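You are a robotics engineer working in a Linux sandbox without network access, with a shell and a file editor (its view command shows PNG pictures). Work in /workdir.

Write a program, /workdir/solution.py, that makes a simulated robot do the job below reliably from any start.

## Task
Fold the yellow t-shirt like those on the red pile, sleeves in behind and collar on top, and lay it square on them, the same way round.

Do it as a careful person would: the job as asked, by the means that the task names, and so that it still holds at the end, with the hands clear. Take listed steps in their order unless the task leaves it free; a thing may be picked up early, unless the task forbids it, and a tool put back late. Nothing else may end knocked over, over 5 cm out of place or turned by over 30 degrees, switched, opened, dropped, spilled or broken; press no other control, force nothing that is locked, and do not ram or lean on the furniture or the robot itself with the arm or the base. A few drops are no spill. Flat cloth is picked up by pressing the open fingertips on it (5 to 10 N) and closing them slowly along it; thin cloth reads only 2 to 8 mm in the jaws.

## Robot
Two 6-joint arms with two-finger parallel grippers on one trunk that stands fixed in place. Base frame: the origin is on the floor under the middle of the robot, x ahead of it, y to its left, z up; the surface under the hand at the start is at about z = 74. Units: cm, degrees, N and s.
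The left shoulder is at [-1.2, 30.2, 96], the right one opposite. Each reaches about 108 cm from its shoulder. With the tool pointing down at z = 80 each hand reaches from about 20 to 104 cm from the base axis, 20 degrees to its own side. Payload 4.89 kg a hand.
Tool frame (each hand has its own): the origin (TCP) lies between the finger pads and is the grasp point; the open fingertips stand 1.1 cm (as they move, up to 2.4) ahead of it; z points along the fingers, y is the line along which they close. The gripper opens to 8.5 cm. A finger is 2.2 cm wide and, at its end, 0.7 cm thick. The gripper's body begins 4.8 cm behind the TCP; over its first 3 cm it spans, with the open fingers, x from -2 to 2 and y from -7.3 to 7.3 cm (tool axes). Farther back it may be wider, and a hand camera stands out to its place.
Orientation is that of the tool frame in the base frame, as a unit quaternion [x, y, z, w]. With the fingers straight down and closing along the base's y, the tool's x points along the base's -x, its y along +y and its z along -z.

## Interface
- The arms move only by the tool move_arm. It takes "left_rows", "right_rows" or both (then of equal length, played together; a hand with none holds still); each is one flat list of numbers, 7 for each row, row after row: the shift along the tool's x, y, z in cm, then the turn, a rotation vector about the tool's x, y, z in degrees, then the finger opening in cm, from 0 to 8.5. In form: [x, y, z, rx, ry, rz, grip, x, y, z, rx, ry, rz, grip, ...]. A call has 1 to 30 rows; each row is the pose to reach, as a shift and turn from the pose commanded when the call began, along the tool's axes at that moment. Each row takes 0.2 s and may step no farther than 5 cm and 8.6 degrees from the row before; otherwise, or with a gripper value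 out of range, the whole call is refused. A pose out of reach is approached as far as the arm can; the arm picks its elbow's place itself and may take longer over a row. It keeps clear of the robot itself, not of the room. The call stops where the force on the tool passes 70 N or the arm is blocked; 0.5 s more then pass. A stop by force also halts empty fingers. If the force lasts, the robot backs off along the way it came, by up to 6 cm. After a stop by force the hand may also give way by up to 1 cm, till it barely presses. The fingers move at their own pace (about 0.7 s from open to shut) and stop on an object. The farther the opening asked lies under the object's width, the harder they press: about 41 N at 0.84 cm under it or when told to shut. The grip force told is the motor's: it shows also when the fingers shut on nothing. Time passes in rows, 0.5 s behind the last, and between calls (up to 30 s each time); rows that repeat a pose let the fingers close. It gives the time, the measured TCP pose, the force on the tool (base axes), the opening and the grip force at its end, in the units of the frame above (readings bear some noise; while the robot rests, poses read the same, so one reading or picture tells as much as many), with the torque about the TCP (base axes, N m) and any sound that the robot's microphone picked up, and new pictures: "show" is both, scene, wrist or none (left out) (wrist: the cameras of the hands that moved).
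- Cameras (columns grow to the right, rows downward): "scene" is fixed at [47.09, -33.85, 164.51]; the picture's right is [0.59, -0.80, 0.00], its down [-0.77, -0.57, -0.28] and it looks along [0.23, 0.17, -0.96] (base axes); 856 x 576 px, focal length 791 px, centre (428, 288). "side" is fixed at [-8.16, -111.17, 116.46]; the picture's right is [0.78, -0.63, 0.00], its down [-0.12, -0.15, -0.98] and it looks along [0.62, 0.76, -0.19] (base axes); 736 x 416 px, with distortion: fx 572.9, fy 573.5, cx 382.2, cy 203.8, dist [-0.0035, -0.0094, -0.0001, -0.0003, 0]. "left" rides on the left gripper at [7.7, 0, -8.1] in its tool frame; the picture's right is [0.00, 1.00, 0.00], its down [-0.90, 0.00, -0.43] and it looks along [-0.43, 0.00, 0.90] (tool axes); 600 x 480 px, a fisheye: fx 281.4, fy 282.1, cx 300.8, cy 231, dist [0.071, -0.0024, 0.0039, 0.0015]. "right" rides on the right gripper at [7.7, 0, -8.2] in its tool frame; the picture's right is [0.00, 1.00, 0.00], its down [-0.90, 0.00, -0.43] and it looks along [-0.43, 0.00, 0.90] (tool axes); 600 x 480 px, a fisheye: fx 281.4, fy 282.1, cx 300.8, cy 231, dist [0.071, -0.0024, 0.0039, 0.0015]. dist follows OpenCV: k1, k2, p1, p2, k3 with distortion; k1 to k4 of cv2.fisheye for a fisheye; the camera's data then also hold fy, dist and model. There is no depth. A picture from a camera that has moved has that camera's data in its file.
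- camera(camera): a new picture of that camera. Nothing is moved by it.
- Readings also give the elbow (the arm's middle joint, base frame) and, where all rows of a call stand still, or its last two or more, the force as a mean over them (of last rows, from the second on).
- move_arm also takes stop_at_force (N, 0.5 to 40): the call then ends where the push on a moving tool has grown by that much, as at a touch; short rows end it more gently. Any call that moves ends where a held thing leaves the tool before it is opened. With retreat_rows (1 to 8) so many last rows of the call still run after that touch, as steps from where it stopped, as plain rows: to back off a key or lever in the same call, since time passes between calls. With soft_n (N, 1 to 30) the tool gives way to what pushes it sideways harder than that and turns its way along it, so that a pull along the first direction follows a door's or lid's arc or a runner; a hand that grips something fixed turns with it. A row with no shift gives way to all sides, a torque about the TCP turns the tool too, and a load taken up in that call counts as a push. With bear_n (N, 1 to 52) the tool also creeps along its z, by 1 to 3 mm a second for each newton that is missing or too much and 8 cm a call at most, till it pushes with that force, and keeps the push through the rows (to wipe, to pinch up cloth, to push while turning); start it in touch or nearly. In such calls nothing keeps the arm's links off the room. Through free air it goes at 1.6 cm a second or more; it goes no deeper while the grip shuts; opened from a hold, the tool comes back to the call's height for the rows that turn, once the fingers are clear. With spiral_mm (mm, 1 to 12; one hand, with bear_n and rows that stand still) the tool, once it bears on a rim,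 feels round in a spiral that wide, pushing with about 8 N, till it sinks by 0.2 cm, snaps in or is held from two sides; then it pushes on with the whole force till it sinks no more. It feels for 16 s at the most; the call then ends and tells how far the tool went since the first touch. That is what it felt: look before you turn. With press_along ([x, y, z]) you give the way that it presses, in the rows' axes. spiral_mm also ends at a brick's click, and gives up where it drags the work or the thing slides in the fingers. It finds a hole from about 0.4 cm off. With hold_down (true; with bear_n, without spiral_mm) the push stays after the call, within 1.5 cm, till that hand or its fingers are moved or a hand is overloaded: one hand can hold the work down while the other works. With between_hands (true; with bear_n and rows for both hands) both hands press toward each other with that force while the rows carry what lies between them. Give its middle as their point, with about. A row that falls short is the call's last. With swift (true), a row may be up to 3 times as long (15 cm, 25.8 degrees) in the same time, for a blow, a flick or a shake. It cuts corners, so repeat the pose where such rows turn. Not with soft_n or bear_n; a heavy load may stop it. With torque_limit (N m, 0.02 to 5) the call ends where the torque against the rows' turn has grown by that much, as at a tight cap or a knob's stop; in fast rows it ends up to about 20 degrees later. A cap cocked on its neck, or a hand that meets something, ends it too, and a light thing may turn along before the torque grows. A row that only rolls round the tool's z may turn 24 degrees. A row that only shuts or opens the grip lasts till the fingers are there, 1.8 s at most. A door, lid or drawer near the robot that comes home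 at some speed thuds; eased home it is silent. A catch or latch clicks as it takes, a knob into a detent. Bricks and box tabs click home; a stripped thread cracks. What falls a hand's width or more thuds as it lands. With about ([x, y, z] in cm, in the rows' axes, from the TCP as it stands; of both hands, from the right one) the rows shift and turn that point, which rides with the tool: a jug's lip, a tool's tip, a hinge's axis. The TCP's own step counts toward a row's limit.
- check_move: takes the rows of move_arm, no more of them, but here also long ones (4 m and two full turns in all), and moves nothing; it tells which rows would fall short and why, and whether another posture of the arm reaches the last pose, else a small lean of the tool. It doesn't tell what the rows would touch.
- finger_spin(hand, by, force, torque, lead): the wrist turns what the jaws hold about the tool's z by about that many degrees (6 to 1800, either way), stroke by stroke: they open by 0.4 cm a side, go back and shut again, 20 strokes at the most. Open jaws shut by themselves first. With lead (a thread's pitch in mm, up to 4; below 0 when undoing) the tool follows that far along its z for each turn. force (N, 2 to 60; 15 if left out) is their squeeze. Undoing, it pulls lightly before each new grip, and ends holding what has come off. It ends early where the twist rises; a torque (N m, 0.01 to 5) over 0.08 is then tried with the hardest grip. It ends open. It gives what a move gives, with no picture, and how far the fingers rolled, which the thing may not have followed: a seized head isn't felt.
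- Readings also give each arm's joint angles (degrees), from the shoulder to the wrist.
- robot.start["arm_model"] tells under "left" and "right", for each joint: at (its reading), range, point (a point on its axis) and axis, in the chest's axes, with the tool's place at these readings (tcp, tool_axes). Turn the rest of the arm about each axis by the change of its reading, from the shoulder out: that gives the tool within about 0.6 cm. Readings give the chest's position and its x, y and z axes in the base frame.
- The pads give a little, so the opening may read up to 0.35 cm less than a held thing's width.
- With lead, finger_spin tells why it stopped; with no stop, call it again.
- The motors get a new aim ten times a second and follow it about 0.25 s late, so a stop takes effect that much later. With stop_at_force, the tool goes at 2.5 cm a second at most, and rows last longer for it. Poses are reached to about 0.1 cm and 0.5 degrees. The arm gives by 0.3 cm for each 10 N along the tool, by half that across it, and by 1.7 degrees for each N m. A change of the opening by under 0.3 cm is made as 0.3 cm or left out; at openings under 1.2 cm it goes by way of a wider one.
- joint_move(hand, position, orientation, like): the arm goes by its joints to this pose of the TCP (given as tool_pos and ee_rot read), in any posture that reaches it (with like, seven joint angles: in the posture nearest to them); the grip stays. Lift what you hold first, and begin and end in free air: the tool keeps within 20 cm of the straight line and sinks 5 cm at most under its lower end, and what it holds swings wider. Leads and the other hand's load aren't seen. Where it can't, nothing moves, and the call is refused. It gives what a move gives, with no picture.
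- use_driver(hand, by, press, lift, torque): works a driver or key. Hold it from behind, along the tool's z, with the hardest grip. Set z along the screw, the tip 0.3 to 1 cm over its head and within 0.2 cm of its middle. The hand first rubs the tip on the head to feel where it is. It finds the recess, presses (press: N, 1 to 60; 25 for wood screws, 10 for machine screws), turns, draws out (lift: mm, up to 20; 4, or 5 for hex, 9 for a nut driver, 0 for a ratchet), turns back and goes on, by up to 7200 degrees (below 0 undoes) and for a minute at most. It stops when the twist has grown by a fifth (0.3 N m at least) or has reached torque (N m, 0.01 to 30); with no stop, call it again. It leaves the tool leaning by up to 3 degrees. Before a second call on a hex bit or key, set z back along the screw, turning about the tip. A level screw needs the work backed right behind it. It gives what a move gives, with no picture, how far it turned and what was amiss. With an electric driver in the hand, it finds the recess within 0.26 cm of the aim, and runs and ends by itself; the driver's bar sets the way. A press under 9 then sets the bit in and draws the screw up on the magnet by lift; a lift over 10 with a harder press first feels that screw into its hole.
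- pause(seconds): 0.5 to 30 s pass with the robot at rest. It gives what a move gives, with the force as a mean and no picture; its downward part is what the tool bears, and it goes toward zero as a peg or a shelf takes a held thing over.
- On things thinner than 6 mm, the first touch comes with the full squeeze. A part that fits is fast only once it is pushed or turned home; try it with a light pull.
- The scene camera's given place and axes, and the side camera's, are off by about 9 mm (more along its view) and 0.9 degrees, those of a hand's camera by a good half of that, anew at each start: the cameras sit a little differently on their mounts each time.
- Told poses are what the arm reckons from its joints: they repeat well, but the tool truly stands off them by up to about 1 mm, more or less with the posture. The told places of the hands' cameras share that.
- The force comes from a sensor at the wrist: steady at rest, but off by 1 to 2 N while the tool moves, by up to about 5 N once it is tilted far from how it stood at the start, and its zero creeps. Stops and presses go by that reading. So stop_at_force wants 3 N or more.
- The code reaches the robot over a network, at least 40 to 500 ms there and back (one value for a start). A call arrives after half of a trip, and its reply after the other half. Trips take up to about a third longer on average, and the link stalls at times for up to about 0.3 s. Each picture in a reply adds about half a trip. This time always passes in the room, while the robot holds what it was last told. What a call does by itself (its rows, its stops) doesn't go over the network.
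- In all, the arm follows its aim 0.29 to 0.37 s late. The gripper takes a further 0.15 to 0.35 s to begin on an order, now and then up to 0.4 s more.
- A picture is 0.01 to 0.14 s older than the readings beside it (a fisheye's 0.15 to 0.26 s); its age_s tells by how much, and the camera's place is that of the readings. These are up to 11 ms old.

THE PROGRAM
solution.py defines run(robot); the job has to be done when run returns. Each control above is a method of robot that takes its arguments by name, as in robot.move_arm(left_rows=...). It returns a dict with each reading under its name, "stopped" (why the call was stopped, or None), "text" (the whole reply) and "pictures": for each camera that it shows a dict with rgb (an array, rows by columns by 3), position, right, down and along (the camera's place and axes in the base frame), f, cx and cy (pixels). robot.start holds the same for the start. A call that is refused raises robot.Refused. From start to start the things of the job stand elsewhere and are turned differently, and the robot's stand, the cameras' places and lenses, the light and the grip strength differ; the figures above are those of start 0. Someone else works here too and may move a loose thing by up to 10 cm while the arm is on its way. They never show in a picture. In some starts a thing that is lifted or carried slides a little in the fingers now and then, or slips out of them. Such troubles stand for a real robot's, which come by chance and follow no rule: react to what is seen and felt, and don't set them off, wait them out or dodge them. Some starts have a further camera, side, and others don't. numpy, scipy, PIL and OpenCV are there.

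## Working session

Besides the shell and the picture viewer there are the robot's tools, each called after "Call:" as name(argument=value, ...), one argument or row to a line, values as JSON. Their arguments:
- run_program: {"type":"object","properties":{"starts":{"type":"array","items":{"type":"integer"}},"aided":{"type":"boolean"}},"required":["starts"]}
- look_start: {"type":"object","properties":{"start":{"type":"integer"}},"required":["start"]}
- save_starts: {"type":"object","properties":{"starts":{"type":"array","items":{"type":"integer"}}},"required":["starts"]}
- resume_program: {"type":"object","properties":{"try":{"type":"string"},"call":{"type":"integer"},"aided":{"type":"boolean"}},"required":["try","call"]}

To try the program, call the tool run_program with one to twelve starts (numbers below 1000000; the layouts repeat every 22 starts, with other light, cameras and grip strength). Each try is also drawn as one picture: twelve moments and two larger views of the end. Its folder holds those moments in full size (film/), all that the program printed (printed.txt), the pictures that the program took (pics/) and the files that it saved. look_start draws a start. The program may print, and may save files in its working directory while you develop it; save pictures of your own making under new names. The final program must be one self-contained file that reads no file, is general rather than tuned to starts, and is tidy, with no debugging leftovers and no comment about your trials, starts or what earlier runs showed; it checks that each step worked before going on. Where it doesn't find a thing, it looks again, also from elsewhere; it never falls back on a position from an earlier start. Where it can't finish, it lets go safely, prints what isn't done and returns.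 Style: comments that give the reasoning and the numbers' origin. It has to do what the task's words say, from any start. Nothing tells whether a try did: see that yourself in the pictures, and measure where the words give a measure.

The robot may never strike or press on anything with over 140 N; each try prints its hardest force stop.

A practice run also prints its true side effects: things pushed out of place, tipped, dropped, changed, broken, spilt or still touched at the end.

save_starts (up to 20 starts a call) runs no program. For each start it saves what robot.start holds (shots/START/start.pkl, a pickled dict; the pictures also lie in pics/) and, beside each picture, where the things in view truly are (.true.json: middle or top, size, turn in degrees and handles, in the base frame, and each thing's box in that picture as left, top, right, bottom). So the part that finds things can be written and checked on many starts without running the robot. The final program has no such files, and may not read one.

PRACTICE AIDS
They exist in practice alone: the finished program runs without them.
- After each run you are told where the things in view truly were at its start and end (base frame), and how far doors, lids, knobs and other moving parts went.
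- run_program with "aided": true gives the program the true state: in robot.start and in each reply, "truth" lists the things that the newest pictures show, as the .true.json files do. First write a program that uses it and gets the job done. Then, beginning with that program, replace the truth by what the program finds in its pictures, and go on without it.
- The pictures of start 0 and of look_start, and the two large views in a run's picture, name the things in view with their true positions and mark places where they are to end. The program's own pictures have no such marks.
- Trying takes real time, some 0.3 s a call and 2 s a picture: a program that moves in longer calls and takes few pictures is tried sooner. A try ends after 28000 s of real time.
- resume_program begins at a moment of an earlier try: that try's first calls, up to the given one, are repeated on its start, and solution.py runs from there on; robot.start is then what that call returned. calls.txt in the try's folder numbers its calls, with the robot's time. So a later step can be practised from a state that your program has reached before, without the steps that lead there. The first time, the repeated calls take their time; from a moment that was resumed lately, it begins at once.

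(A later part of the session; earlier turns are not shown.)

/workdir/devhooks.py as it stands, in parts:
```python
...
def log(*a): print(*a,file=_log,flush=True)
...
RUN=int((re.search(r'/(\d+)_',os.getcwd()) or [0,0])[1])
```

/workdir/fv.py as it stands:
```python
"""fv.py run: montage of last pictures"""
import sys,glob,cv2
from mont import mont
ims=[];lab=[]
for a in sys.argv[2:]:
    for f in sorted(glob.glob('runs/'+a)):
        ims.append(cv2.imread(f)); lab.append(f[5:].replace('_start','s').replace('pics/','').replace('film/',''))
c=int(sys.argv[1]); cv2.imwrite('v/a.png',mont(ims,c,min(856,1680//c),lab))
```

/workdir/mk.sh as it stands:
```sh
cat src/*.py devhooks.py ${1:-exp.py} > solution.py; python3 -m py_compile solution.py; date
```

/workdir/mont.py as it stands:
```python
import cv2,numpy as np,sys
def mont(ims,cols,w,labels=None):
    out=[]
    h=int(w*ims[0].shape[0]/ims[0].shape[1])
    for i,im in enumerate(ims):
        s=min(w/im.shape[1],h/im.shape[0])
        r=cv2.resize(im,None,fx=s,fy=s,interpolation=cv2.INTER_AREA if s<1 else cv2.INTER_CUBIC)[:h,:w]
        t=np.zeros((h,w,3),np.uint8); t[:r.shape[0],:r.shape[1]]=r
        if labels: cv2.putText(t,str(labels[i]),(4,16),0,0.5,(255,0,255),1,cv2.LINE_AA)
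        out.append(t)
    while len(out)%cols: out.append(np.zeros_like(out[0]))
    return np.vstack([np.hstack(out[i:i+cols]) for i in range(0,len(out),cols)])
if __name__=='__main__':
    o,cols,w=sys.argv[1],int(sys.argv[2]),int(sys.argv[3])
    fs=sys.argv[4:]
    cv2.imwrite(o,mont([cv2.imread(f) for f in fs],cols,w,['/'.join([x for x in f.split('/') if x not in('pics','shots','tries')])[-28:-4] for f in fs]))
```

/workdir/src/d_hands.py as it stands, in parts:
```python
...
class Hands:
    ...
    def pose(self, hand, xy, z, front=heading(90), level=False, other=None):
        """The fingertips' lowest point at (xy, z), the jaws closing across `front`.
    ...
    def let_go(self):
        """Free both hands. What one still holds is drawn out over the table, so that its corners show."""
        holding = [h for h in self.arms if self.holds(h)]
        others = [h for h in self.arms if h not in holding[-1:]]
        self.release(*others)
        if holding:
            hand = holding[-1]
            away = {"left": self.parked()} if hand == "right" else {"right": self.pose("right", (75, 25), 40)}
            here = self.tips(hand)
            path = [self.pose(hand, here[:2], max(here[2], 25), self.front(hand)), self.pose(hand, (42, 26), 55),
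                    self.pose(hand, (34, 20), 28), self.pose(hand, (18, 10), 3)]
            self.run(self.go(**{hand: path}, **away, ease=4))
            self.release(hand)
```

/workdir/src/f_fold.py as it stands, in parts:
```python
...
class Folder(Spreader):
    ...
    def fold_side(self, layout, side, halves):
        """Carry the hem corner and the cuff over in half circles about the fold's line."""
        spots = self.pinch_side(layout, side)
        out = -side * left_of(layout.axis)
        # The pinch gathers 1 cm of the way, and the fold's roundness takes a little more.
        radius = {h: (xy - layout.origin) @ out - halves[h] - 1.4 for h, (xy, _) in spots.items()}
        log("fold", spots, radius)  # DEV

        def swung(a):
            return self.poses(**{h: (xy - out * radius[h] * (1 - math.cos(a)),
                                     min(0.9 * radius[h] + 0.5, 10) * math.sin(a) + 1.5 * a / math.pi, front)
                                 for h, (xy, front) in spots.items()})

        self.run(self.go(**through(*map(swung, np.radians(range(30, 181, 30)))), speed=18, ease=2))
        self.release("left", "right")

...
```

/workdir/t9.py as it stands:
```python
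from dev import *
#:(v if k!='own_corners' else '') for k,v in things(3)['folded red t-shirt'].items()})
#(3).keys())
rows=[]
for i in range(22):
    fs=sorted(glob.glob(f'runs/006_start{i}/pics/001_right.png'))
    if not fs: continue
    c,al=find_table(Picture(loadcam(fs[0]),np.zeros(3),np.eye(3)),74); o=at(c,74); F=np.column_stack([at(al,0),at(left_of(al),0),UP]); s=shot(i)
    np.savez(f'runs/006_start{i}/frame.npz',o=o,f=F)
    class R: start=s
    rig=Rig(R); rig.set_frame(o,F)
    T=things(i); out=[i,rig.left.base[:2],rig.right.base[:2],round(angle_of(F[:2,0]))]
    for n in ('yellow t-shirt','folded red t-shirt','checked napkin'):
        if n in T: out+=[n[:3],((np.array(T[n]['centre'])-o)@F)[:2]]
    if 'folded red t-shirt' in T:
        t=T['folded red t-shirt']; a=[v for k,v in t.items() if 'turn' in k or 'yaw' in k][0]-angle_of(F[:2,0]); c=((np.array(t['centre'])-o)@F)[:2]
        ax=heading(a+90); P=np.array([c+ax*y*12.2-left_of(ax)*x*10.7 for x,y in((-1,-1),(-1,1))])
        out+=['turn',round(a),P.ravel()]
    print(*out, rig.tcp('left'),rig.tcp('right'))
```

```bash
cd /workdir; python3 - <<'E'
s=open('src/f_fold.py').read()
s=s.replace('''        radius = {h: (xy - layout.origin) @ out - halves[h] - 1.4 for h, (xy, _) in spots.items()}
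''','''        # With a radius under 2.2 cm the hem's narrow flap wouldn't turn over.
        radius = {h: max(2.2, (xy - layout.origin) @ out - halves[h] - 1.4) for h, (xy, _) in spots.items()}
''')
open('src/f_fold.py','w').write(s)
s=open('src/d_hands.py').read()
s=s.replace("self.pose(hand, (42, 26), 55),","self.pose(hand, (42, 21), 54),").replace("self.pose(hand, (34, 20), 28)","self.pose(hand, (34, 17), 28)")
open('src/d_hands.py','w').write(s)
E
sh mk.sh; python3 t9.py | cut -c1-200
```

```text
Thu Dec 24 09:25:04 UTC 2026
0 [ 27.61 -82.02] [ 86.29 -21.91] -136 yel [33.74 15.74] fol [72.1  19.37] turn -1 [61.12  7.42 61.68 31.81] [ 24.35 -14.    30.85] [60.07 10.92 29.45]
1 [ 27.17 -82.48] [ 85.28 -21.82] -136 yel [36.17 16.12] fol [78.28 18.28] turn 8 [69.43  4.68 65.94 28.83] [ 28.04 -21.76  36.7 ] [65.56 22.56 26.64]
2 [ 32.03 -83.67] [ 90.29 -23.16] -136 yel [32.77 22.14] fol [70.57 31.82] turn -14 [57.24 22.56 63.12 46.24] [ 25.44 -18.37  31.86] [66.81  9.75 32.56]
3 [ 25.84 -82.56] [ 85.1  -23.03] -135 yel [32.63 24.18] fol [70.02 31.11] turn 0 [59.34 18.89 59.29 43.29] [ 29.16 -20.82  36.71] [58.03 10.94 36.5 ]
4 [ 26.01 -82.76] [ 85.36 -23.31] -135 yel [35.   23.03] fol [75.87 28.57] turn -29 [60.6  23.08 72.42 44.42] [ 17.96 -20.12  28.44] [60.29 21.91 27.67]
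5 [ 24.81 -82.06] [ 84.21 -22.66] -135 yel [31.27 21.83] fol [68.04 16.73] turn 6 [58.67  3.48 56.13 27.75] [ 25.13 -23.14  36.73] [67.15 16.53 27.42]
6 [ 26.88 -82.46] [ 85.53 -22.32] -136 yel [36.61 17.18] fol [69.96 31.87] turn -5 [58.17 20.71 60.43 45.  ] [ 26.37 -23.59  36.68] [58.06  9.98 35.43]
7 [ 25.24 -82.23] [ 84.62 -22.81] -135 yel [32.37 15.  ] fol [77.2  24.47] turn 12 [69.27 10.32 64.2  34.18] [ 25.92 -22.91  36.36] [62.31  3.71 33.49]
8 [ 25.11 -82.96] [ 84.36 -23.42] -135 yel [33.47 14.59] fol [78.97 31.93] turn 2 [68.73 19.35 67.83 43.73] [ 29.43 -20.34  36.7 ] [64.76 15.24 33.51]
9 [ 30.47 -87.77] [ 89.64 -28.14] -135 yel [30.92 24.41] fol [79.92 22.95] turn -14 [66.62 13.66 72.44 37.35] [ 23.91 -23.32  27.75] [71.55  9.38 28.18]
10 [ 26.58 -82.93] [ 84.85 -22.43] -136 yel [25.46 23.57] fol [65.74 25.59] turn -29 [50.47 20.09 62.28 41.45] [ 24.28 -13.73  29.62] [59.17  7.8  27.2 ]
11 [ 26.23 -81.9 ] [ 84.85 -21.74] -136 yel [30.19 24.16] fol [78.51 22.71] turn -24 [63.74 15.99 73.77 38.23] [ 20.43 -16.16  35.42] [63.02 14.8  31.96]
```

Call:
run_program(
  starts=[27,32,25],
  aided=true,
)

```text
start 27: the program ran to its end; ended at 349 s after 88 calls; force stops 0; side effects: none; picture: runs/020_start27/film.png
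truly, at the start (base frame, cm): yellow t-shirt middle [74.9, -36.0, 76.6], its own corners (two of the hem, then the upper outer ends) [[70.5, -32.0, 74.6], [75.9, -32.4, 74.2], [72.3, -38.3, 74.1], [88.1, -29.7, 74.7]], the middle of its top edge [80.1, -38.0, 74.2], 20% lying open; folded red t-shirt middle [45.3, -58.4, 77.1], turned -129.0 degrees; folded red t-shirt middle [46.1, -59.6, 75.0], turned -132.0 degrees
truly, at the end (base frame, cm): yellow t-shirt middle [80.4, -37.6, 74.9], its own corners (two of the hem, then the upper outer ends) [[56.0, -30.8, 75.2], [75.9, -12.2, 74.2], [107.0, -28.9, 75.4], [68.2, -59.6, 74.1]], the middle of its top edge [91.3, -48.8, 75.3], 74% lying open
again: the cloth isn't in the picture
again: the cloth isn't in the picture
END too many steps went wrong

start 32: the program ran to its end; ended at 170 s after 46 calls; force stops 0; side effects: tee on the floor; picture: runs/020_start32/film.png
truly, at the start (base frame, cm): yellow t-shirt middle [80.7, -33.9, 76.6], its own corners (two of the hem, then the upper outer ends) [[76.5, -29.6, 74.6], [81.9, -30.3, 74.2], [77.9, -36.0, 74.1], [94.2, -28.4, 74.7]], the middle of its top edge [85.7, -36.2, 74.2], 21% lying open; folded red t-shirt middle [53.1, -63.3, 77.1], turned -165.0 degrees; folded red t-shirt middle [53.0, -64.1, 75.0], turned -168.0 degrees
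truly, at the end (base frame, cm): yellow t-shirt middle [57.4, -15.3, 2.4], its own corners (two of the hem, then the upper outer ends) [[47.4, -9.4, 0.6], [51.4, 1.6, 1.0], [68.8, -11.4, 0.6], [63.4, -22.4, 1.5]], the middle of its top edge [63.1, -20.1, 0.2], 29% lying open
again: the packet isn't folded to the pile's size
END the yellow shirt is nowhere on the table

start 25: the program ran to its end; ended at 271 s after 64 calls; force stops 0; side effects: tee on the floor; picture: runs/020_start25/film.png
truly, at the start (base frame, cm): yellow t-shirt middle [76.5, -38.4, 76.6], its own corners (two of the hem, then the upper outer ends) [[70.5, -38.6, 74.6], [74.6, -35.2, 74.2], [76.2, -41.9, 74.1], [81.6, -24.7, 74.7]], the middle of its top edge [81.6, -36.3, 74.2], 20% lying open; folded red t-shirt middle [54.9, -69.7, 77.1], turned -135.0 degrees; folded red t-shirt middle [55.0, -70.9, 75.0], turned -138.0 degrees
truly, at the end (base frame, cm): yellow t-shirt middle [58.6, -18.2, 2.2], its own corners (two of the hem, then the upper outer ends) [[43.5, -16.0, 0.9], [54.5, -4.3, 0.8], [72.0, -11.6, 0.3], [66.6, -20.9, 0.8]], the middle of its top edge [63.5, -20.7, 0.2], 29% lying open
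again: the packet isn't folded to the pile's size
END the yellow shirt is nowhere on the table
```

```bash
cd /workdir; cat > lg.sh <<'E'
# compact log: lg.sh RUN [from-line-regex]
sed -E -e 's/ rt[0-9]+ rows[0-9]+//' -e 's/F \[[^]]*\]//g' -e 's/np.float64//g' -e 's/array//g' -e 's/([0-9]\.[0-9])[0-9]{3,}/\1/g' -e 's/ +/ /g' -e 's/\[ /[/g' -e 's/tilt/t/g' -e 's/roll/r/g' runs/$1/log.txt | cut -c1-${2:-170}
E
sh lg.sh 020_start32 | awk '/truth/{t=$0; next} {print} /^(trail|third|span|fold|half|strip|packet|layout)/{print t}'; python3 fv.py 4 '020_start32/top*.png'
```

```text
t2.4 l [56.1 1.3 102.6] t0 r27 w8.52 r [59.9 -44.8 127.6] t0 r-27 w8.52 
t4.9 l [36. -26. 26.] t0 r-1 w8.52 r [39.9 28. 30.1] t0 r-29 w8.52 
t7.9 l [36. -26. 26.] t0 r-2 w8.52 r [44.4 42.9 3. ] t0 r-21 w0.00 
t10.6 l [36. -26. 26.] t0 r-2 w8.52 r [44.4 42.9 -0. ] t0 r-21 w0.00 stopped in row 11 (right hand): the force on the tool changed by as much as was asked; the commanded 
 SHORT right [44.4 42.8 -0.6] [44.4 42.9 2.3] right joints allow a turn about the tool's z of: [150.0, -190.0] | stopped in row 11 (right hand): the force on the tool cha
t12.0 l [36. -26. 26.] t0 r-2 w8.52 r [44.4 42.8 10. ] t0 r-21 w0.00 
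t15.6 l [36. -26. 26.1] t0 r-2 w8.52 r [58.9 25.7 34. ] t0 r76 w8.52 
t21.7 l [36. -26. 26.1] t0 r-2 w8.52 r [74.3 25.7 34. ] t0 r-85 w8.52 
table [81.3 1.6 74. ] camera [0.3 -0.1] [([66.3, 25.6]), ([65.8, 25.7])]
t25.9 l [36. -26. 26.1] t0 r-2 w8.52 r [66.2 25.7 7. ] t0 r-5 w0.00 
t28.5 l [36. -26. 26.1] t0 r-2 w8.52 r [66.1 25.6 4.1] t0 r-5 w0.00 stopped in row 10 (right hand): the force on the tool changed by as much as was asked; the commanded p
 SHORT right [66.1 25.6 3.4] [66.1 25.6 6.5] right joints allow a turn about the tool's z of: [170.0, -180.0] | stopped in row 10 (right hand): the force on the tool chan
t29.8 l [36. -26. 26.1] t0 r-2 w8.52 r [66.1 25.7 14. ] t0 r-5 w0.00 
t31.8 l [36. -26. 26.1] t0 r-2 w8.52 r [66.1 31.7 28.1] t0 r-4 w8.52 
pile 4.0 [66. 25.6] 59.7 20.2 22.8
t35.0 l [36. -26. 26.1] t0 r-2 w8.52 r [35. 26.1 50.2] t0 r-34 w8.52 
layout [31.6 14.1] 100.9 25.2 0.0 False 339.68
 truth [25.5 18.6 0.6] [22.2 23. 0.2] [29. 24.1 0.1] [12.1 30.3 0.7] [23.7 29.8 0.2] 0.21 82.0
t37.8 l [36. -26. 26.] t0 r-2 w8.52 r [17. 28.6 28.5] t2 r-43 w8.52 
t39.8 l [36. -26. 26.] t0 r-2 w8.52 r [32.9 28.6 28.5] t0 r-34 w8.52 
tip [38.6 20.7] 102.0 [38.2 20.8 2.9] [1. -0.1]
tip [11.1 29.5] 89.8 [11.6 29.3 0.9] [-0.9 0.3]
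tip [23.9 11.8] 79.6 [24.1 12. 0.7] [-0.2 -1. ]
tip [26.7 36.2] 77.9 [26.8 36. 0.5] [0.1 1. ]
t43.3 l [36. -26. 26.] t0 r-1 w8.52 r [7.8 30.5 16. ] t8 r25 w8.52 
t51.2 l [36. -26. 26.] t0 r-1 w8.52 r [12.5 29.2 0.2] t0 r26 w0.41 
t56.8 l [36. -26. 26.] t0 r-1 w8.52 r [26.9 7.8 61.6] t11 r10 w0.41 
t62.0 l [29. 6. 23.9] t5 r-5 w8.52 r [54.4 55.3 14. ] t0 r-11 w0.41 
trail [26.2 10.7] [-0.6 -0.8] 83.2 54.5
 truth [39.4 25.6 2.1] [25.4 10.6 0.2] [39.1 20.7 0.1] [54.4 55.8 14.8] [45.4 38.6 0.2] 0.48 89.6
t66.1 l [27. 11.7 0.2] t6 r-32 w0.32 r [54.4 55.3 14. ] t0 r-11 w0.41 
t69.9 l [36.9 1. 41.9] t15 r-1 w0.32 r [46.4 53.8 42.3] t14 r-6 w0.41 
t74.1 l [16. 0.8 14.2] t8 r-13 w0.32 r [25.2 53.9 14.4] t18 r-20 w8.52 
t77.1 l [16. 0.8 14.2] t8 r-13 w0.32 r [44.1 25.9 34. ] t0 r-26 w8.52 
third [38.6 13.1] [0.7 -0.7] 74.5 16.0
 truth [28.5 21.4 0.2] [15.8 -1. 14.2] [38.3 14.4 0.1] [20.5 52.7 1.5] [30.1 40.3 0.2] 0.46 89.2
t82.5 l [16. 0.8 14.2] t8 r-13 w0.32 r [37.4 14.5 0.2] t0 r-120 w0.32 
t87.8 l [50.1 7.9 44.3] t32 r10 w0.32 r [52.2 37.5 52.1] t2 r-11 w0.32 
t91.1 l [50. 8. 44.3] t32 r10 w0.32 r [52.4 44. 53.1] t12 r-9 w0.32 
span 37.2
 truth [53. 8.9 12.2] [50. 6.3 43.5] [52.4 44.3 53.9] [52.4 37.8 2.7] [50.8 48.3 26.4] 0.13 129.1
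t96.3 l [13.1 6. 2.7] t14 r-13 w0.32 r [3.8 40.6 3.5] t32 r-44 w0.32 
t98.4 l [13.1 6. 11. ] t14 r-15 w2.52 r [3.8 40.6 12. ] t33 r-53 w2.52 
t102.0 l [36. -26. 26.] t0 r-1 w8.52 r [35. 25.9 50. ] t0 r-34 w8.52 
layout [26.9 3.6] 92.1 1.9 25.6 False 1597.2
 truth [43.2 6.1 1.6] [10.8 3.8 1.5] [0.6 39.4 0.6] [51.2 38.3 0.1] [27.3 48.6 0.2] 0.88 77.7
t107.7 l [42. 7.7 0.3] t3 r4 w0.32 r [50.7 37.4 0.2] t0 r-15 w0.27 
fold {'left': (([42. , 7.6]), ([-0., 1.])), 'right': (([50.8, 37.2]), ([-0., 1.]))} {'left': (4.7), 'right': (13.1)}
 truth [42.1 6.2 1.5] [12.4 3. 1.6] [1.6 39.1 0.6] [50.7 37.5 0.1] [28.2 49. 0.2] 0.88 77.1
t111.1 l [32.6 7.2 1.1] t0 r-1 w0.32 r [24.5 36.3 0.8] t0 r-33 w0.27 
t113.1 l [32.5 7.1 8.9] t0 r-1 w2.52 r [24.5 36.3 8.8] t0 r-34 w2.48 
t116.2 l [36.1 -26. 26. ] t0 r-1 w8.48 r [35. 26. 50.1] t0 r-34 w8.52 
layout [27.3 3.2] 90.8 1.4 26.0 {'left': (9.8), 'right': (9.8)} {'left': (9.1), 'right': (10.6)}
 truth [29.9 6.1 0.9] [12.4 3. 1.6] [1.6 39.1 0.6] [24.3 35.8 1.9] [28.1 49. 0.2] 0.69 78.9
t126.5 l [13. 4.7 0.7] t27 r14 w0.44 r [2.3 38.2 0.8] t30 r15 w0.48 
fold {'left': (([12.9, 4.5]), ([-0.5, 0.9])), 'right': (([2.1, 38.2]), ([-0.9, 0.5]))} {'left': (4.9), 'right': (12.1)}
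 truth [28.6 5.5 0.8] [13.3 4. 1.3] [1.6 38.7 1.4] [23.7 35.5 1.9] [27. 48.5 0.2] 0.67 78.8
t130.4 l [22.6 4.5 1.1] t0 r21 w0.44 r [26.4 38.4 1.3] t0 r26 w0.27 
t133.2 l [22.7 4.5 9. ] t0 r20 w2.52 r [26.5 38.3 9. ] t0 r26 w2.48 
t136.4 l [36. -26. 25.9] t0 r-1 w8.52 r [35.1 26.2 50.1] t0 r-33 w8.52 
strip [27.2 26.4] 93.2 17.8 45.3 0.8 -1.5
 truth [28.9 5.7 0.8] [22. 4.1 2.3] [25.5 38.9 3.4] [23.6 35.4 1.5] [27.6 48.8 0.2] 0.44 79.4
t142.3 l [23.4 4.8 0.6] t1 r-96 w0.36 r [33.3 5.7 0.6] t15 r50 w0.36 
 SHORT left [23.3 4.4 2. ] [23.3 4.8 3. ] left joints allow a turn about the tool's z of: [70.0, -270.0] | right joints allow a turn about the tool's z of: [220.0, -120.0
half {'left': (([23.3, 4.4]), ([1. , 0.1])), 'right': (([33.6, 5.6]), ([-1. , -0.1]))} 31.7 {'left': (19.7), 'right': (19.1)}
 truth [28.9 4.6 1.3] [21.1 5. 2.7] [25.2 38.1 3.3] [23.5 34.7 1.4] [28. 48.1 0.2] 0.44 79.1
t145.3 l [25.1 -27.5 4.1] t0 r-100 w0.36 r [35.5 -26.2 4.5] t14 r16 w0.36 
t150.0 l [22.8 12.2 3.3] t9 r-96 w0.36 r [33. 12.3 3.3] t14 r54 w0.36 
t152.0 l [22.8 12.3 11.5] t11 r-96 w2.57 r [33. 12.2 11.5] t15 r55 w2.57 
t155.9 l [30.1 -48. 33.9] t0 r-13 w8.48 r [44.9 15.1 30. ] t0 r-31 w8.52 
t158.5 l [30.1 -48. 33.9] t0 r-13 w8.48 r [66.1 31.5 28.2] t0 r-5 w8.52 
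pile 4.0 [66. 25.6] 59.6 20.2 22.8
t162.1 l [30.1 -48. 33.9] t0 r-13 w8.48 r [25.9 9.9 35.9] t0 r-49 w8.52 
packet [27.2 -3. ] 96.6 6.7 7.2 0.8 edge 0.6 6.5 0.7
 truth [31.7 -16.2 -73.4] [21.1 -21.2 -73. ] [18. 0.3 -73.4] [29.6 4.3 -72.5] [28.2 2.4 -73.8] 0.29 7.5
TROUBLE the packet isn't folded to the pile's size
t164.4 l [30.1 -48. 41.9] t0 r-13 w2.48 r [25.9 9.9 43.9] t0 r-49 w2.52 
t167.0 l [36. -26.1 25.9] t0 r-1 w8.48 r [35. 26. 50.1] t0 r-34 w8.52 
t169.7 l [36. -26. 26.] t0 r-2 w8.48 r [65. 22.1 50. ] t0 r-6 w8.52 
END the yellow shirt is nowhere on the table
```

View /workdir/v/a.png

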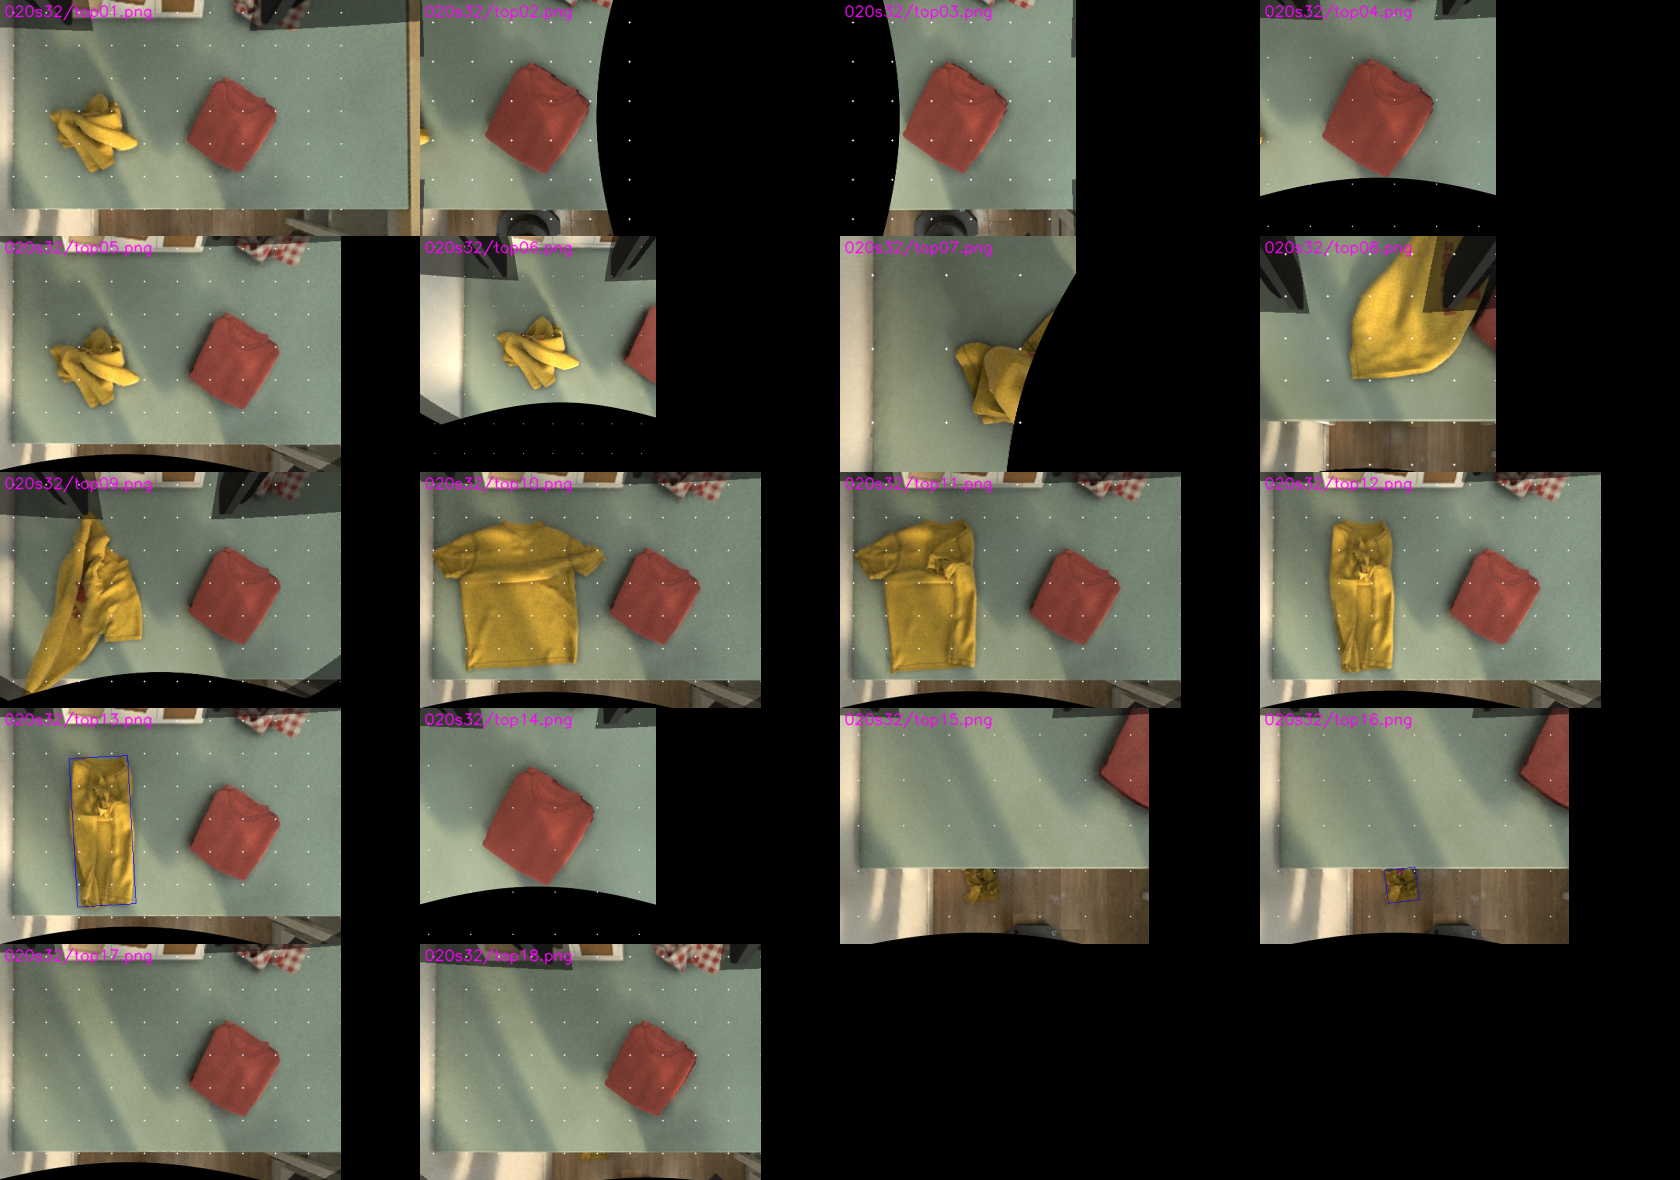

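```bash
cd /workdir; for r in 25 27; do echo == $r; sh lg.sh 020_start$r 150 | awk '/SHORT/{next} /truth/{t=$0; next} /^t[0-9]/{l=$0; next} {print} /^(trail|third|span|half|strip|packet|layout|TROU)/{print "   " l; print t}'; done; python3 fv.py 5 '020_start25/top0[5-9].png' '020_start25/top[12]*.png' '020_start27/top0[5-9].png' '020_start27/top[123]*.png'
```

```text
== 25
table [82.6 1.2 73.9] camera [-0.1 -0.5] [([69.6, 30.3]), ([69.9, 31.3])]
pile 4.0 [69.7 30.6] 90.0 20.0 22.7
layout [26.4 14.8] 85.9 27.9 0.0 False 345.64
   t36.0 l [36. -25.9 26. ] t0 r-3 w8.52 r [34.9 25.9 50. ] t2 r-34 w8.48 
 truth [36.6 19.7 0.7] [31.3 20.1 0.3] [34.9 26. 0.2] [19. 17.6 0.8] [27.2 25.9 0.3] 0.2 82.0
tip [44.1 30.9] 98.7 [43.8 30.1 2.6] [0.8 0.6]
tip [18.8 16.6] 89.5 [19.1 16.6 0.5] [-0.9 -0.4]
tip [40.5 13.9] 83.4 [40.5 14.1 0.8] [0.6 -0.8]
tip [24.4 32.3] 66.6 [24.6 32.2 0.4] [-0.7 0.7]
trail [30.5 8. ] [-0.5 -0.9] 84.2 54.6
   t64.1 l [29.1 6. 24.1] t5 r-6 w8.52 r [54.4 55.2 13.9] t0 r-11 w0.32 
 truth [39. 27.5 2. ] [30. 9.1 0.3] [39.7 19.7 0.2] [54.5 56. 15.2] [44.2 41.2 0.3] 0.37 89.7
third [38.3 14.1] [0.7 -0.8] 76.6 16.8
   t83.4 l [16. 1. 14.2] t9 r-13 w0.24 r [44. 25.9 34. ] t0 r-27 w8.52 
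 truth [24.5 22.3 0.4] [16. 0.2 14. ] [37.9 15.3 0.2] [24.9 52.7 0.7] [31.3 41.6 0.3] 0.43 89.0
span 37.0
   t97.3 l [53. 8. 44.5] t36 r12 w0.24 r [55.4 44. 53.1] t12 r-8 w0.28 
 truth [55.8 9.4 13.7] [53.1 7.4 43.9] [55.5 44.1 53.9] [52.3 40.3 2.4] [55.5 50. 26.7] 0.16 129.0
layout [30.8 4.2] 94.6 3.0 22.6 False 1527.92
   t108.0 l [35.9 -26. 26.1] t0 r-3 w8.52 r [34.8 25.8 50.1] t3 r-34 w8.52 
 truth [45.6 6.7 0.3] [15.5 4.3 1.1] [4.1 38.6 0.8] [46.2 39.4 0.5] [28.5 45.2 0.3] 0.84 77.1
span 37.1
   t126.4 l [53. 8.3 43.5] t34 r12 w0.36 r [55.4 44. 53.1] t11 r-7 w0.36 
 truth [53.1 10.6 10.9] [53. 7.7 43.5] [55.3 44.9 53.1] [58.3 44.2 3.7] [52.5 46.5 28.3] 0.11 128.6
layout [31.6 5.2] 93.0 3.7 24.8 False 1612.32
   t137.2 l [36.1 -26. 26. ] t0 r-2 w8.52 r [35. 26.2 50.2] t3 r-34 w8.52 
 truth [47.3 7. 0.3] [14.8 4.9 0.6] [5.2 41.2 0.7] [55.3 43.3 0.3] [29.1 44.7 0.3] 0.89 77.5
span 36.8
   t155.8 l [53.1 8.6 43.5] t35 r12 w0.40 r [55.4 44.1 53. ] t12 r-8 w0.36 
 truth [53.2 9.9 13.1] [53. 7.2 43.5] [55.2 45.7 53.3] [59.4 41.1 4.8] [52.5 44.2 29.3] 0.11 129.2
layout [29.5 3.4] 92.7 3.3 24.7 False 1598.16
   t166.6 l [35.8 -26.1 26.1] t0 r-3 w8.52 r [34.9 26. 50. ] t3 r-34 w8.52 
 truth [45. 4.8 0.3] [13.7 3.7 1. ] [3.2 40.4 1.6] [53.1 42.1 0.4] [26.9 44.9 0.2] 0.88 76.7
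span 37.2
   t185.2 l [52.8 7.9 44. ] t35 r12 w0.40 r [55.4 44. 53. ] t11 r-7 w0.36 
 truth [51.5 6. 15. ] [52.8 6.7 43.6] [55.3 44.6 53.3] [57.4 39.1 5.2] [62.1 46.1 31.8] 0.1 128.9
layout [29. 2.6] 90.8 1.0 24.8 False 1685.72
   t197.3 l [35.9 -26.1 26.1] t0 r-3 w8.52 r [34.8 25.8 50.1] t3 r-34 w8.48 
 truth [44. 3. 0.3] [14.3 4.1 1.3] [3.7 40.7 1.3] [54.6 39.3 0.8] [28.5 48.7 0.3] 0.92 77.0
fold {'left': (([43.6, 4.8]), ([-0., 1.])), 'right': (([53.4, 38.4]), ([-0., 1.]))} {'left': (4.1), 'right': (12.9)}
layout [29.1 2.3] 90.4 0.7 25.1 {'left': (10.5), 'right': (11.0)} {'left': (9.0), 'right': (10.5)}
   t212.0 l [36. -26.1 25.8] t0 r-2 w8.52 r [35. 26. 50.1] t2 r-33 w8.52 
 truth [35.1 3. 1.8] [14.5 3.1 1.2] [3.8 39.5 1.2] [27.2 38.2 1.9] [29. 48.4 0.3] 0.73 77.0
fold {'left': (([15.5, 4.5]), ([-0.4, 0.9])), 'right': (([5. , 39.9]), ([-0.5, 0.9]))} {'left': (4.4), 'right': (12.0)}
strip [29.9 25.6] 91.3 17.8 47.3 0.4 -1.3
   t231.1 l [35.9 -26.2 26. ] t0 r-3 w8.52 r [35.2 26.1 50. ] t3 r-33 w8.52 
 truth [34.3 2.7 2. ] [23.5 3.7 1.9] [27.8 40.1 2.3] [26.9 37.5 1.9] [28.2 48.2 0.3] 0.47 78.9
half {'left': (([25. , 3.5]), ([1., 0.])), 'right': (([36.5, 4.2]), ([-1., -0.]))} 32.0 {'left': (21.2), 'right': (20.7)}
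   t241.2 l [25. 3.8 0.6] t0 r-97 w0.60 r [36.4 4.2 0.6] t12 r48 w0.76 
 truth [33.9 2.6 2.8] [23. 3.2 1.7] [27.6 39.2 2.3] [26.8 36.7 1.9] [28.1 47.5 0.3] 0.45 78.8
pile 4.0 [69.8 30.7] 90.1 20.1 22.7
packet [28.9 -2. ] 145.8 5.0 5.8 2.0 edge -0.2 4.7 1.0
   t262.5 l [30.3 -47.9 34. ] t0 r-14 w8.52 r [26.1 9.8 35.8] t0 r-48 w8.52 
 truth [39.8 -15.4 -73. ] [23.8 -15.9 -73.1] [16.5 1.6 -73.6] [26.9 4.4 -73.1] [29. 2. -73.7] 0.29 7.8
TROUBLE the packet isn't folded to the pile's size
   t262.5 l [30.3 -47.9 34. ] t0 r-14 w8.52 r [26.1 9.8 35.8] t0 r-48 w8.52 
 truth [39.8 -15.4 -73. ] [23.8 -15.9 -73.1] [16.5 1.6 -73.6] [26.9 4.4 -73.1] [29. 2. -73.7] 0.29 7.8
END the yellow shirt is nowhere on the table
== 27
table [81.3 2. 74. ] camera [0.6 0. ] [([69. , 16.9]), ([67.8, 16.9])]
pile 4.1 [68.4 16.9] 95.7 20.0 22.7
layout [32. 11.1] 82.2 25.5 0.0 False 337.64
   t35.5 l [36. -26. 26.1] t0 r-1 w8.53 r [35.1 25.8 50.1] t0 r-33 w8.53 
 truth [31.7 16.2 0.6] [28.2 20.4 0.2] [34.9 21.9 0.1] [17.7 27.1 0.7] [29.2 27.3 0.2] 0.2 82.0
tip [44.6 18.7] 99.7 [44.3 18.8 2.3] [1. -0.1]
tip [17. 26.5] 90.2 [17.3 26.4 0.6] [-0.9 0.3]
tip [31.9 33.9] 80.3 [31.9 33.9 0.1] [0. 1.]
tip [30.4 9.5] 79.0 [30.4 9.6 0.3] [-0.2 -1. ]
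trail [32.8 22.9] [-0.8 -0.6] 79.9 41.3
   t58.7 l [29. 5.9 24. ] t5 r-6 w8.53 r [54.2 55.3 14. ] t0 r-11 w0.40 
 truth [40.2 21.4 1.6] [33.5 22.7 0.2] [45. 31. 3.4] [45.8 43.7 3.3] [53.3 51.3 12. ] 0.33 91.0
trail [47.5 3.8] [0.4 -0.9] 75.6 53.7
   t87.0 l [29.1 6. 23.9] t5 r-5 w8.53 r [54.1 55.3 13.9] t0 r-11 w0.40 
 truth [36.6 34.8 3. ] [54.1 56.3 13.9] [47.2 32.4 2. ] [45.8 4. 0.3] [27.7 23.6 0.9] 0.42 89.5
third [39.7 39.1] [0.8 0.6] 76.7 41.4
   t106.6 l [16.1 1.1 14.2] t8 r-13 w0.36 r [44. 26. 34.] t0 r-27 w8.53 
 truth [24.5 32.5 0.2] [25.2 52.8 0.2] [39.3 38.3 0.1] [16. 0.7 14. ] [29.7 11.9 0.2] 0.48 89.9
trail [23.3 18.3] [-0.9 -0.5] 82.9 50.4
   t134.1 l [29.1 6. 24.1] t5 r-6 w8.53 r [54.5 55.3 14.2] t0 r-11 w0.40 
 truth [24.5 19.9 0.2] [38.9 28.7 0.4] [54.6 55.9 14.4] [35.1 13.5 0.1] [48.1 37. 0.2] 0.37 89.7
third [35.1 7. ] [0.7 -0.7] 77.3 9.1
   t149.7 l [16. 1. 14.1] t9 r-13 w0.36 r [44. 26. 34.] t0 r-27 w8.53 
 truth [15.1 1.1 13.2] [25. 18.2 0.2] [25. 49. 0.4] [34. 8. 0.1] [30.5 34.6 0.2] 0.39 90.1
span 33.9
   t163.1 l [53. 8. 44.5] t36 r13 w0.36 r [55.4 41. 52.5] t4 r-8 w0.32 stopped in row 2 (right hand): the force on the tool changed by as much as was ask
 truth [52.2 8.4 43.4] [54. 7. 16.3] [49.7 30.4 4. ] [55.4 41. 53.2] [55.2 40.2 26.8] 0.12 128.4
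layout [28.7 -3.5] 90.1 7.3 23.6 True 1261.64
   t173.2 l [36. -26. 25.9] t0 r-2 w8.48 r [35. 26.1 50.1] t0 r-34 w8.53 
 truth [13.9 3.7 0.1] [38.8 2.8 0.2] [49.5 30.3 0.1] [4.9 31. 0.7] [29.4 40. 0.2] 0.7 78.2
tip [12.9 2.5] 86.9 [12.5 2.2 -1. ] [-0.6 -0.8]
tip [3.3 31.2] 86.3 [3. 31.3 -0.6] [-1. 0.2]
tip [49.5 25.2] 74.5 [49.6 25.2 -0.6] [0.4 -0.9]
tip [39. 3.] 73.5 [39.1 2.7 -1. ] [0.6 -0.8]
trail [37.6 12. ] [-0.3 -1. ] 89.9 48.5
   t199.8 l [29. 6. 24.1] t5 r-6 w8.48 r [54.3 55.4 14. ] t0 r-11 w0.44 
 truth [54.3 56.4 14.5] [37. 36.2 0.2] [38.1 12.4 0.3] [44.9 41.8 0.1] [37.9 24.8 0.2] 0.27 91.1
trail [31.7 16.6] [-0.3 -0.9] 77.9 46.7
   t226.3 l [29.2 6. 24.2] t6 r-6 w8.48 r [54.5 55.1 13.9] t0 r-11 w0.36 
 truth [28.1 24.2 1.3] [36.8 30.4 4.1] [54.5 55. 14. ] [32.2 17.9 0.1] [53.5 35.4 0.2] 0.37 89.7
trail [26.1 16. ] [-0.5 -0.9] 72.5 50.2
   t252.6 l [29.1 6. 24. ] t6 r-6 w8.48 r [54. 55.3 13.9] t0 r-11 w0.36 
 truth [46.2 34.6 0.1] [25.5 16. 1.3] [32.5 27.8 0.1] [54. 55.5 14.3] [44.9 41.8 0.2] 0.36 89.4
third [36.5 13.8] [0.7 -0.7] 77.8 16.1
   t268.1 l [16. 1. 14.2] t8 r-13 w0.23 r [43.9 25.9 34. ] t0 r-27 w8.53 
 truth [32. 22.4 2.9] [16.1 0.5 15.1] [36.3 14.8 0.1] [25.7 49.4 0.4] [31.2 41.5 0.2] 0.44 89.6
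span 37.1
   t282.1 l [53. 8. 44.5] t36 r13 w0.23 r [55.5 44.1 53. ] t8 r-7 w0.27 
 truth [54.6 10.7 16. ] [52.8 7. 44.9] [55.5 45.1 53.7] [54.8 35. 2.9] [57.5 46.7 26.5] 0.13 128.6
layout [28.8 3.4] 90.2 5.1 25.6 False 1350.52
   t292.5 l [35.9 -26. 26.1] t0 r-2 w8.53 r [35.1 25.7 49.8] t0 r-34 w8.53 
 truth [42.9 5.4 1.2] [13.2 6.2 0.5] [3.7 39.7 1.2] [52.8 36.2 0.1] [28.7 43.6 0.2] 0.75 78.0
span 36.9
   t311.2 l [52.9 8.3 44. ] t35 r13 w0.44 r [55.5 44. 52.9] t8 r-7 w0.36 
 truth [51.4 8.2 13.6] [52.8 7.9 43.7] [55.4 45.9 53.2] [55.8 34.3 4.7] [60.6 44. 28.6] 0.1 129.3
layout [29.2 5.2] 91.8 7.3 24.8 False 1327.96
   t322.0 l [36.1 -26. 26.1] t0 r-1 w8.53 r [34.9 26. 50.1] t0 r-34 w8.53 
 truth [41.1 5.1 1.2] [13.9 6.1 0.2] [3.8 40. 1.4] [53. 34. 0.1] [29. 42.8 1.3] 0.74 78.2
tip [3.2 39.5] 90.9 [2.7 39.7 -0.9] [-0.9 0.5]
tip [54.4 33.6] 90.0 [54.4 33.6 -0.2] [1. -0.2]
tip [14. 5.] 87.2 [13.6 4.7 -1. ] [-0.6 -0.8]
tip [41.3 5.1] 78.5 [41.4 4.8 -1. ] [0.3 -1. ]
TROUBLE the cloth isn't in the picture
   t330.3 l [36. -26. 26.] t0 r-1 w8.53 r [-0.3 41.7 17.1] t57 r-6 w8.61 
 truth [41.1 5.1 1.2] [13.9 6.1 0.2] [3.8 40. 1.4] [53. 34. 0.1] [29. 42.8 1.3] 0.74 78.2
layout [29.2 5.2] 91.8 7.2 24.7 False 1324.92
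   t336.8 l [36. -26. 26.] t0 r-2 w8.53 r [34.9 25.9 50. ] t0 r-34 w8.53 
 truth [41.1 5.1 1.2] [13.9 6.1 0.2] [3.8 40. 1.4] [53. 34. 0.1] [29. 42.8 1.3] 0.74 78.2
tip [54.4 33.5] 90.5 [54.6 33.6 -0.6] [1. -0.2]
tip [3.2 39.2] 90.3 [2.6 39.5 -1. ] [-0.9 0.4]
tip [14.1 4.9] 87.7 [13.7 4.6 -1. ] [-0.6 -0.8]
tip [41.5 5.1] 79.7 [41.6 4.8 -1. ] [0.3 -1. ]
TROUBLE the cloth isn't in the picture
   t345.3 l [36. -26.1 26. ] t0 r-1 w8.53 r [-0.4 41. 17.4] t57 r0 w8.63 
 truth [41.1 5.1 1.2] [13.9 6.1 0.2] [3.8 40. 1.4] [53. 34. 0.1] [29. 42.8 1.3] 0.74 78.2
END too many steps went wrong
```

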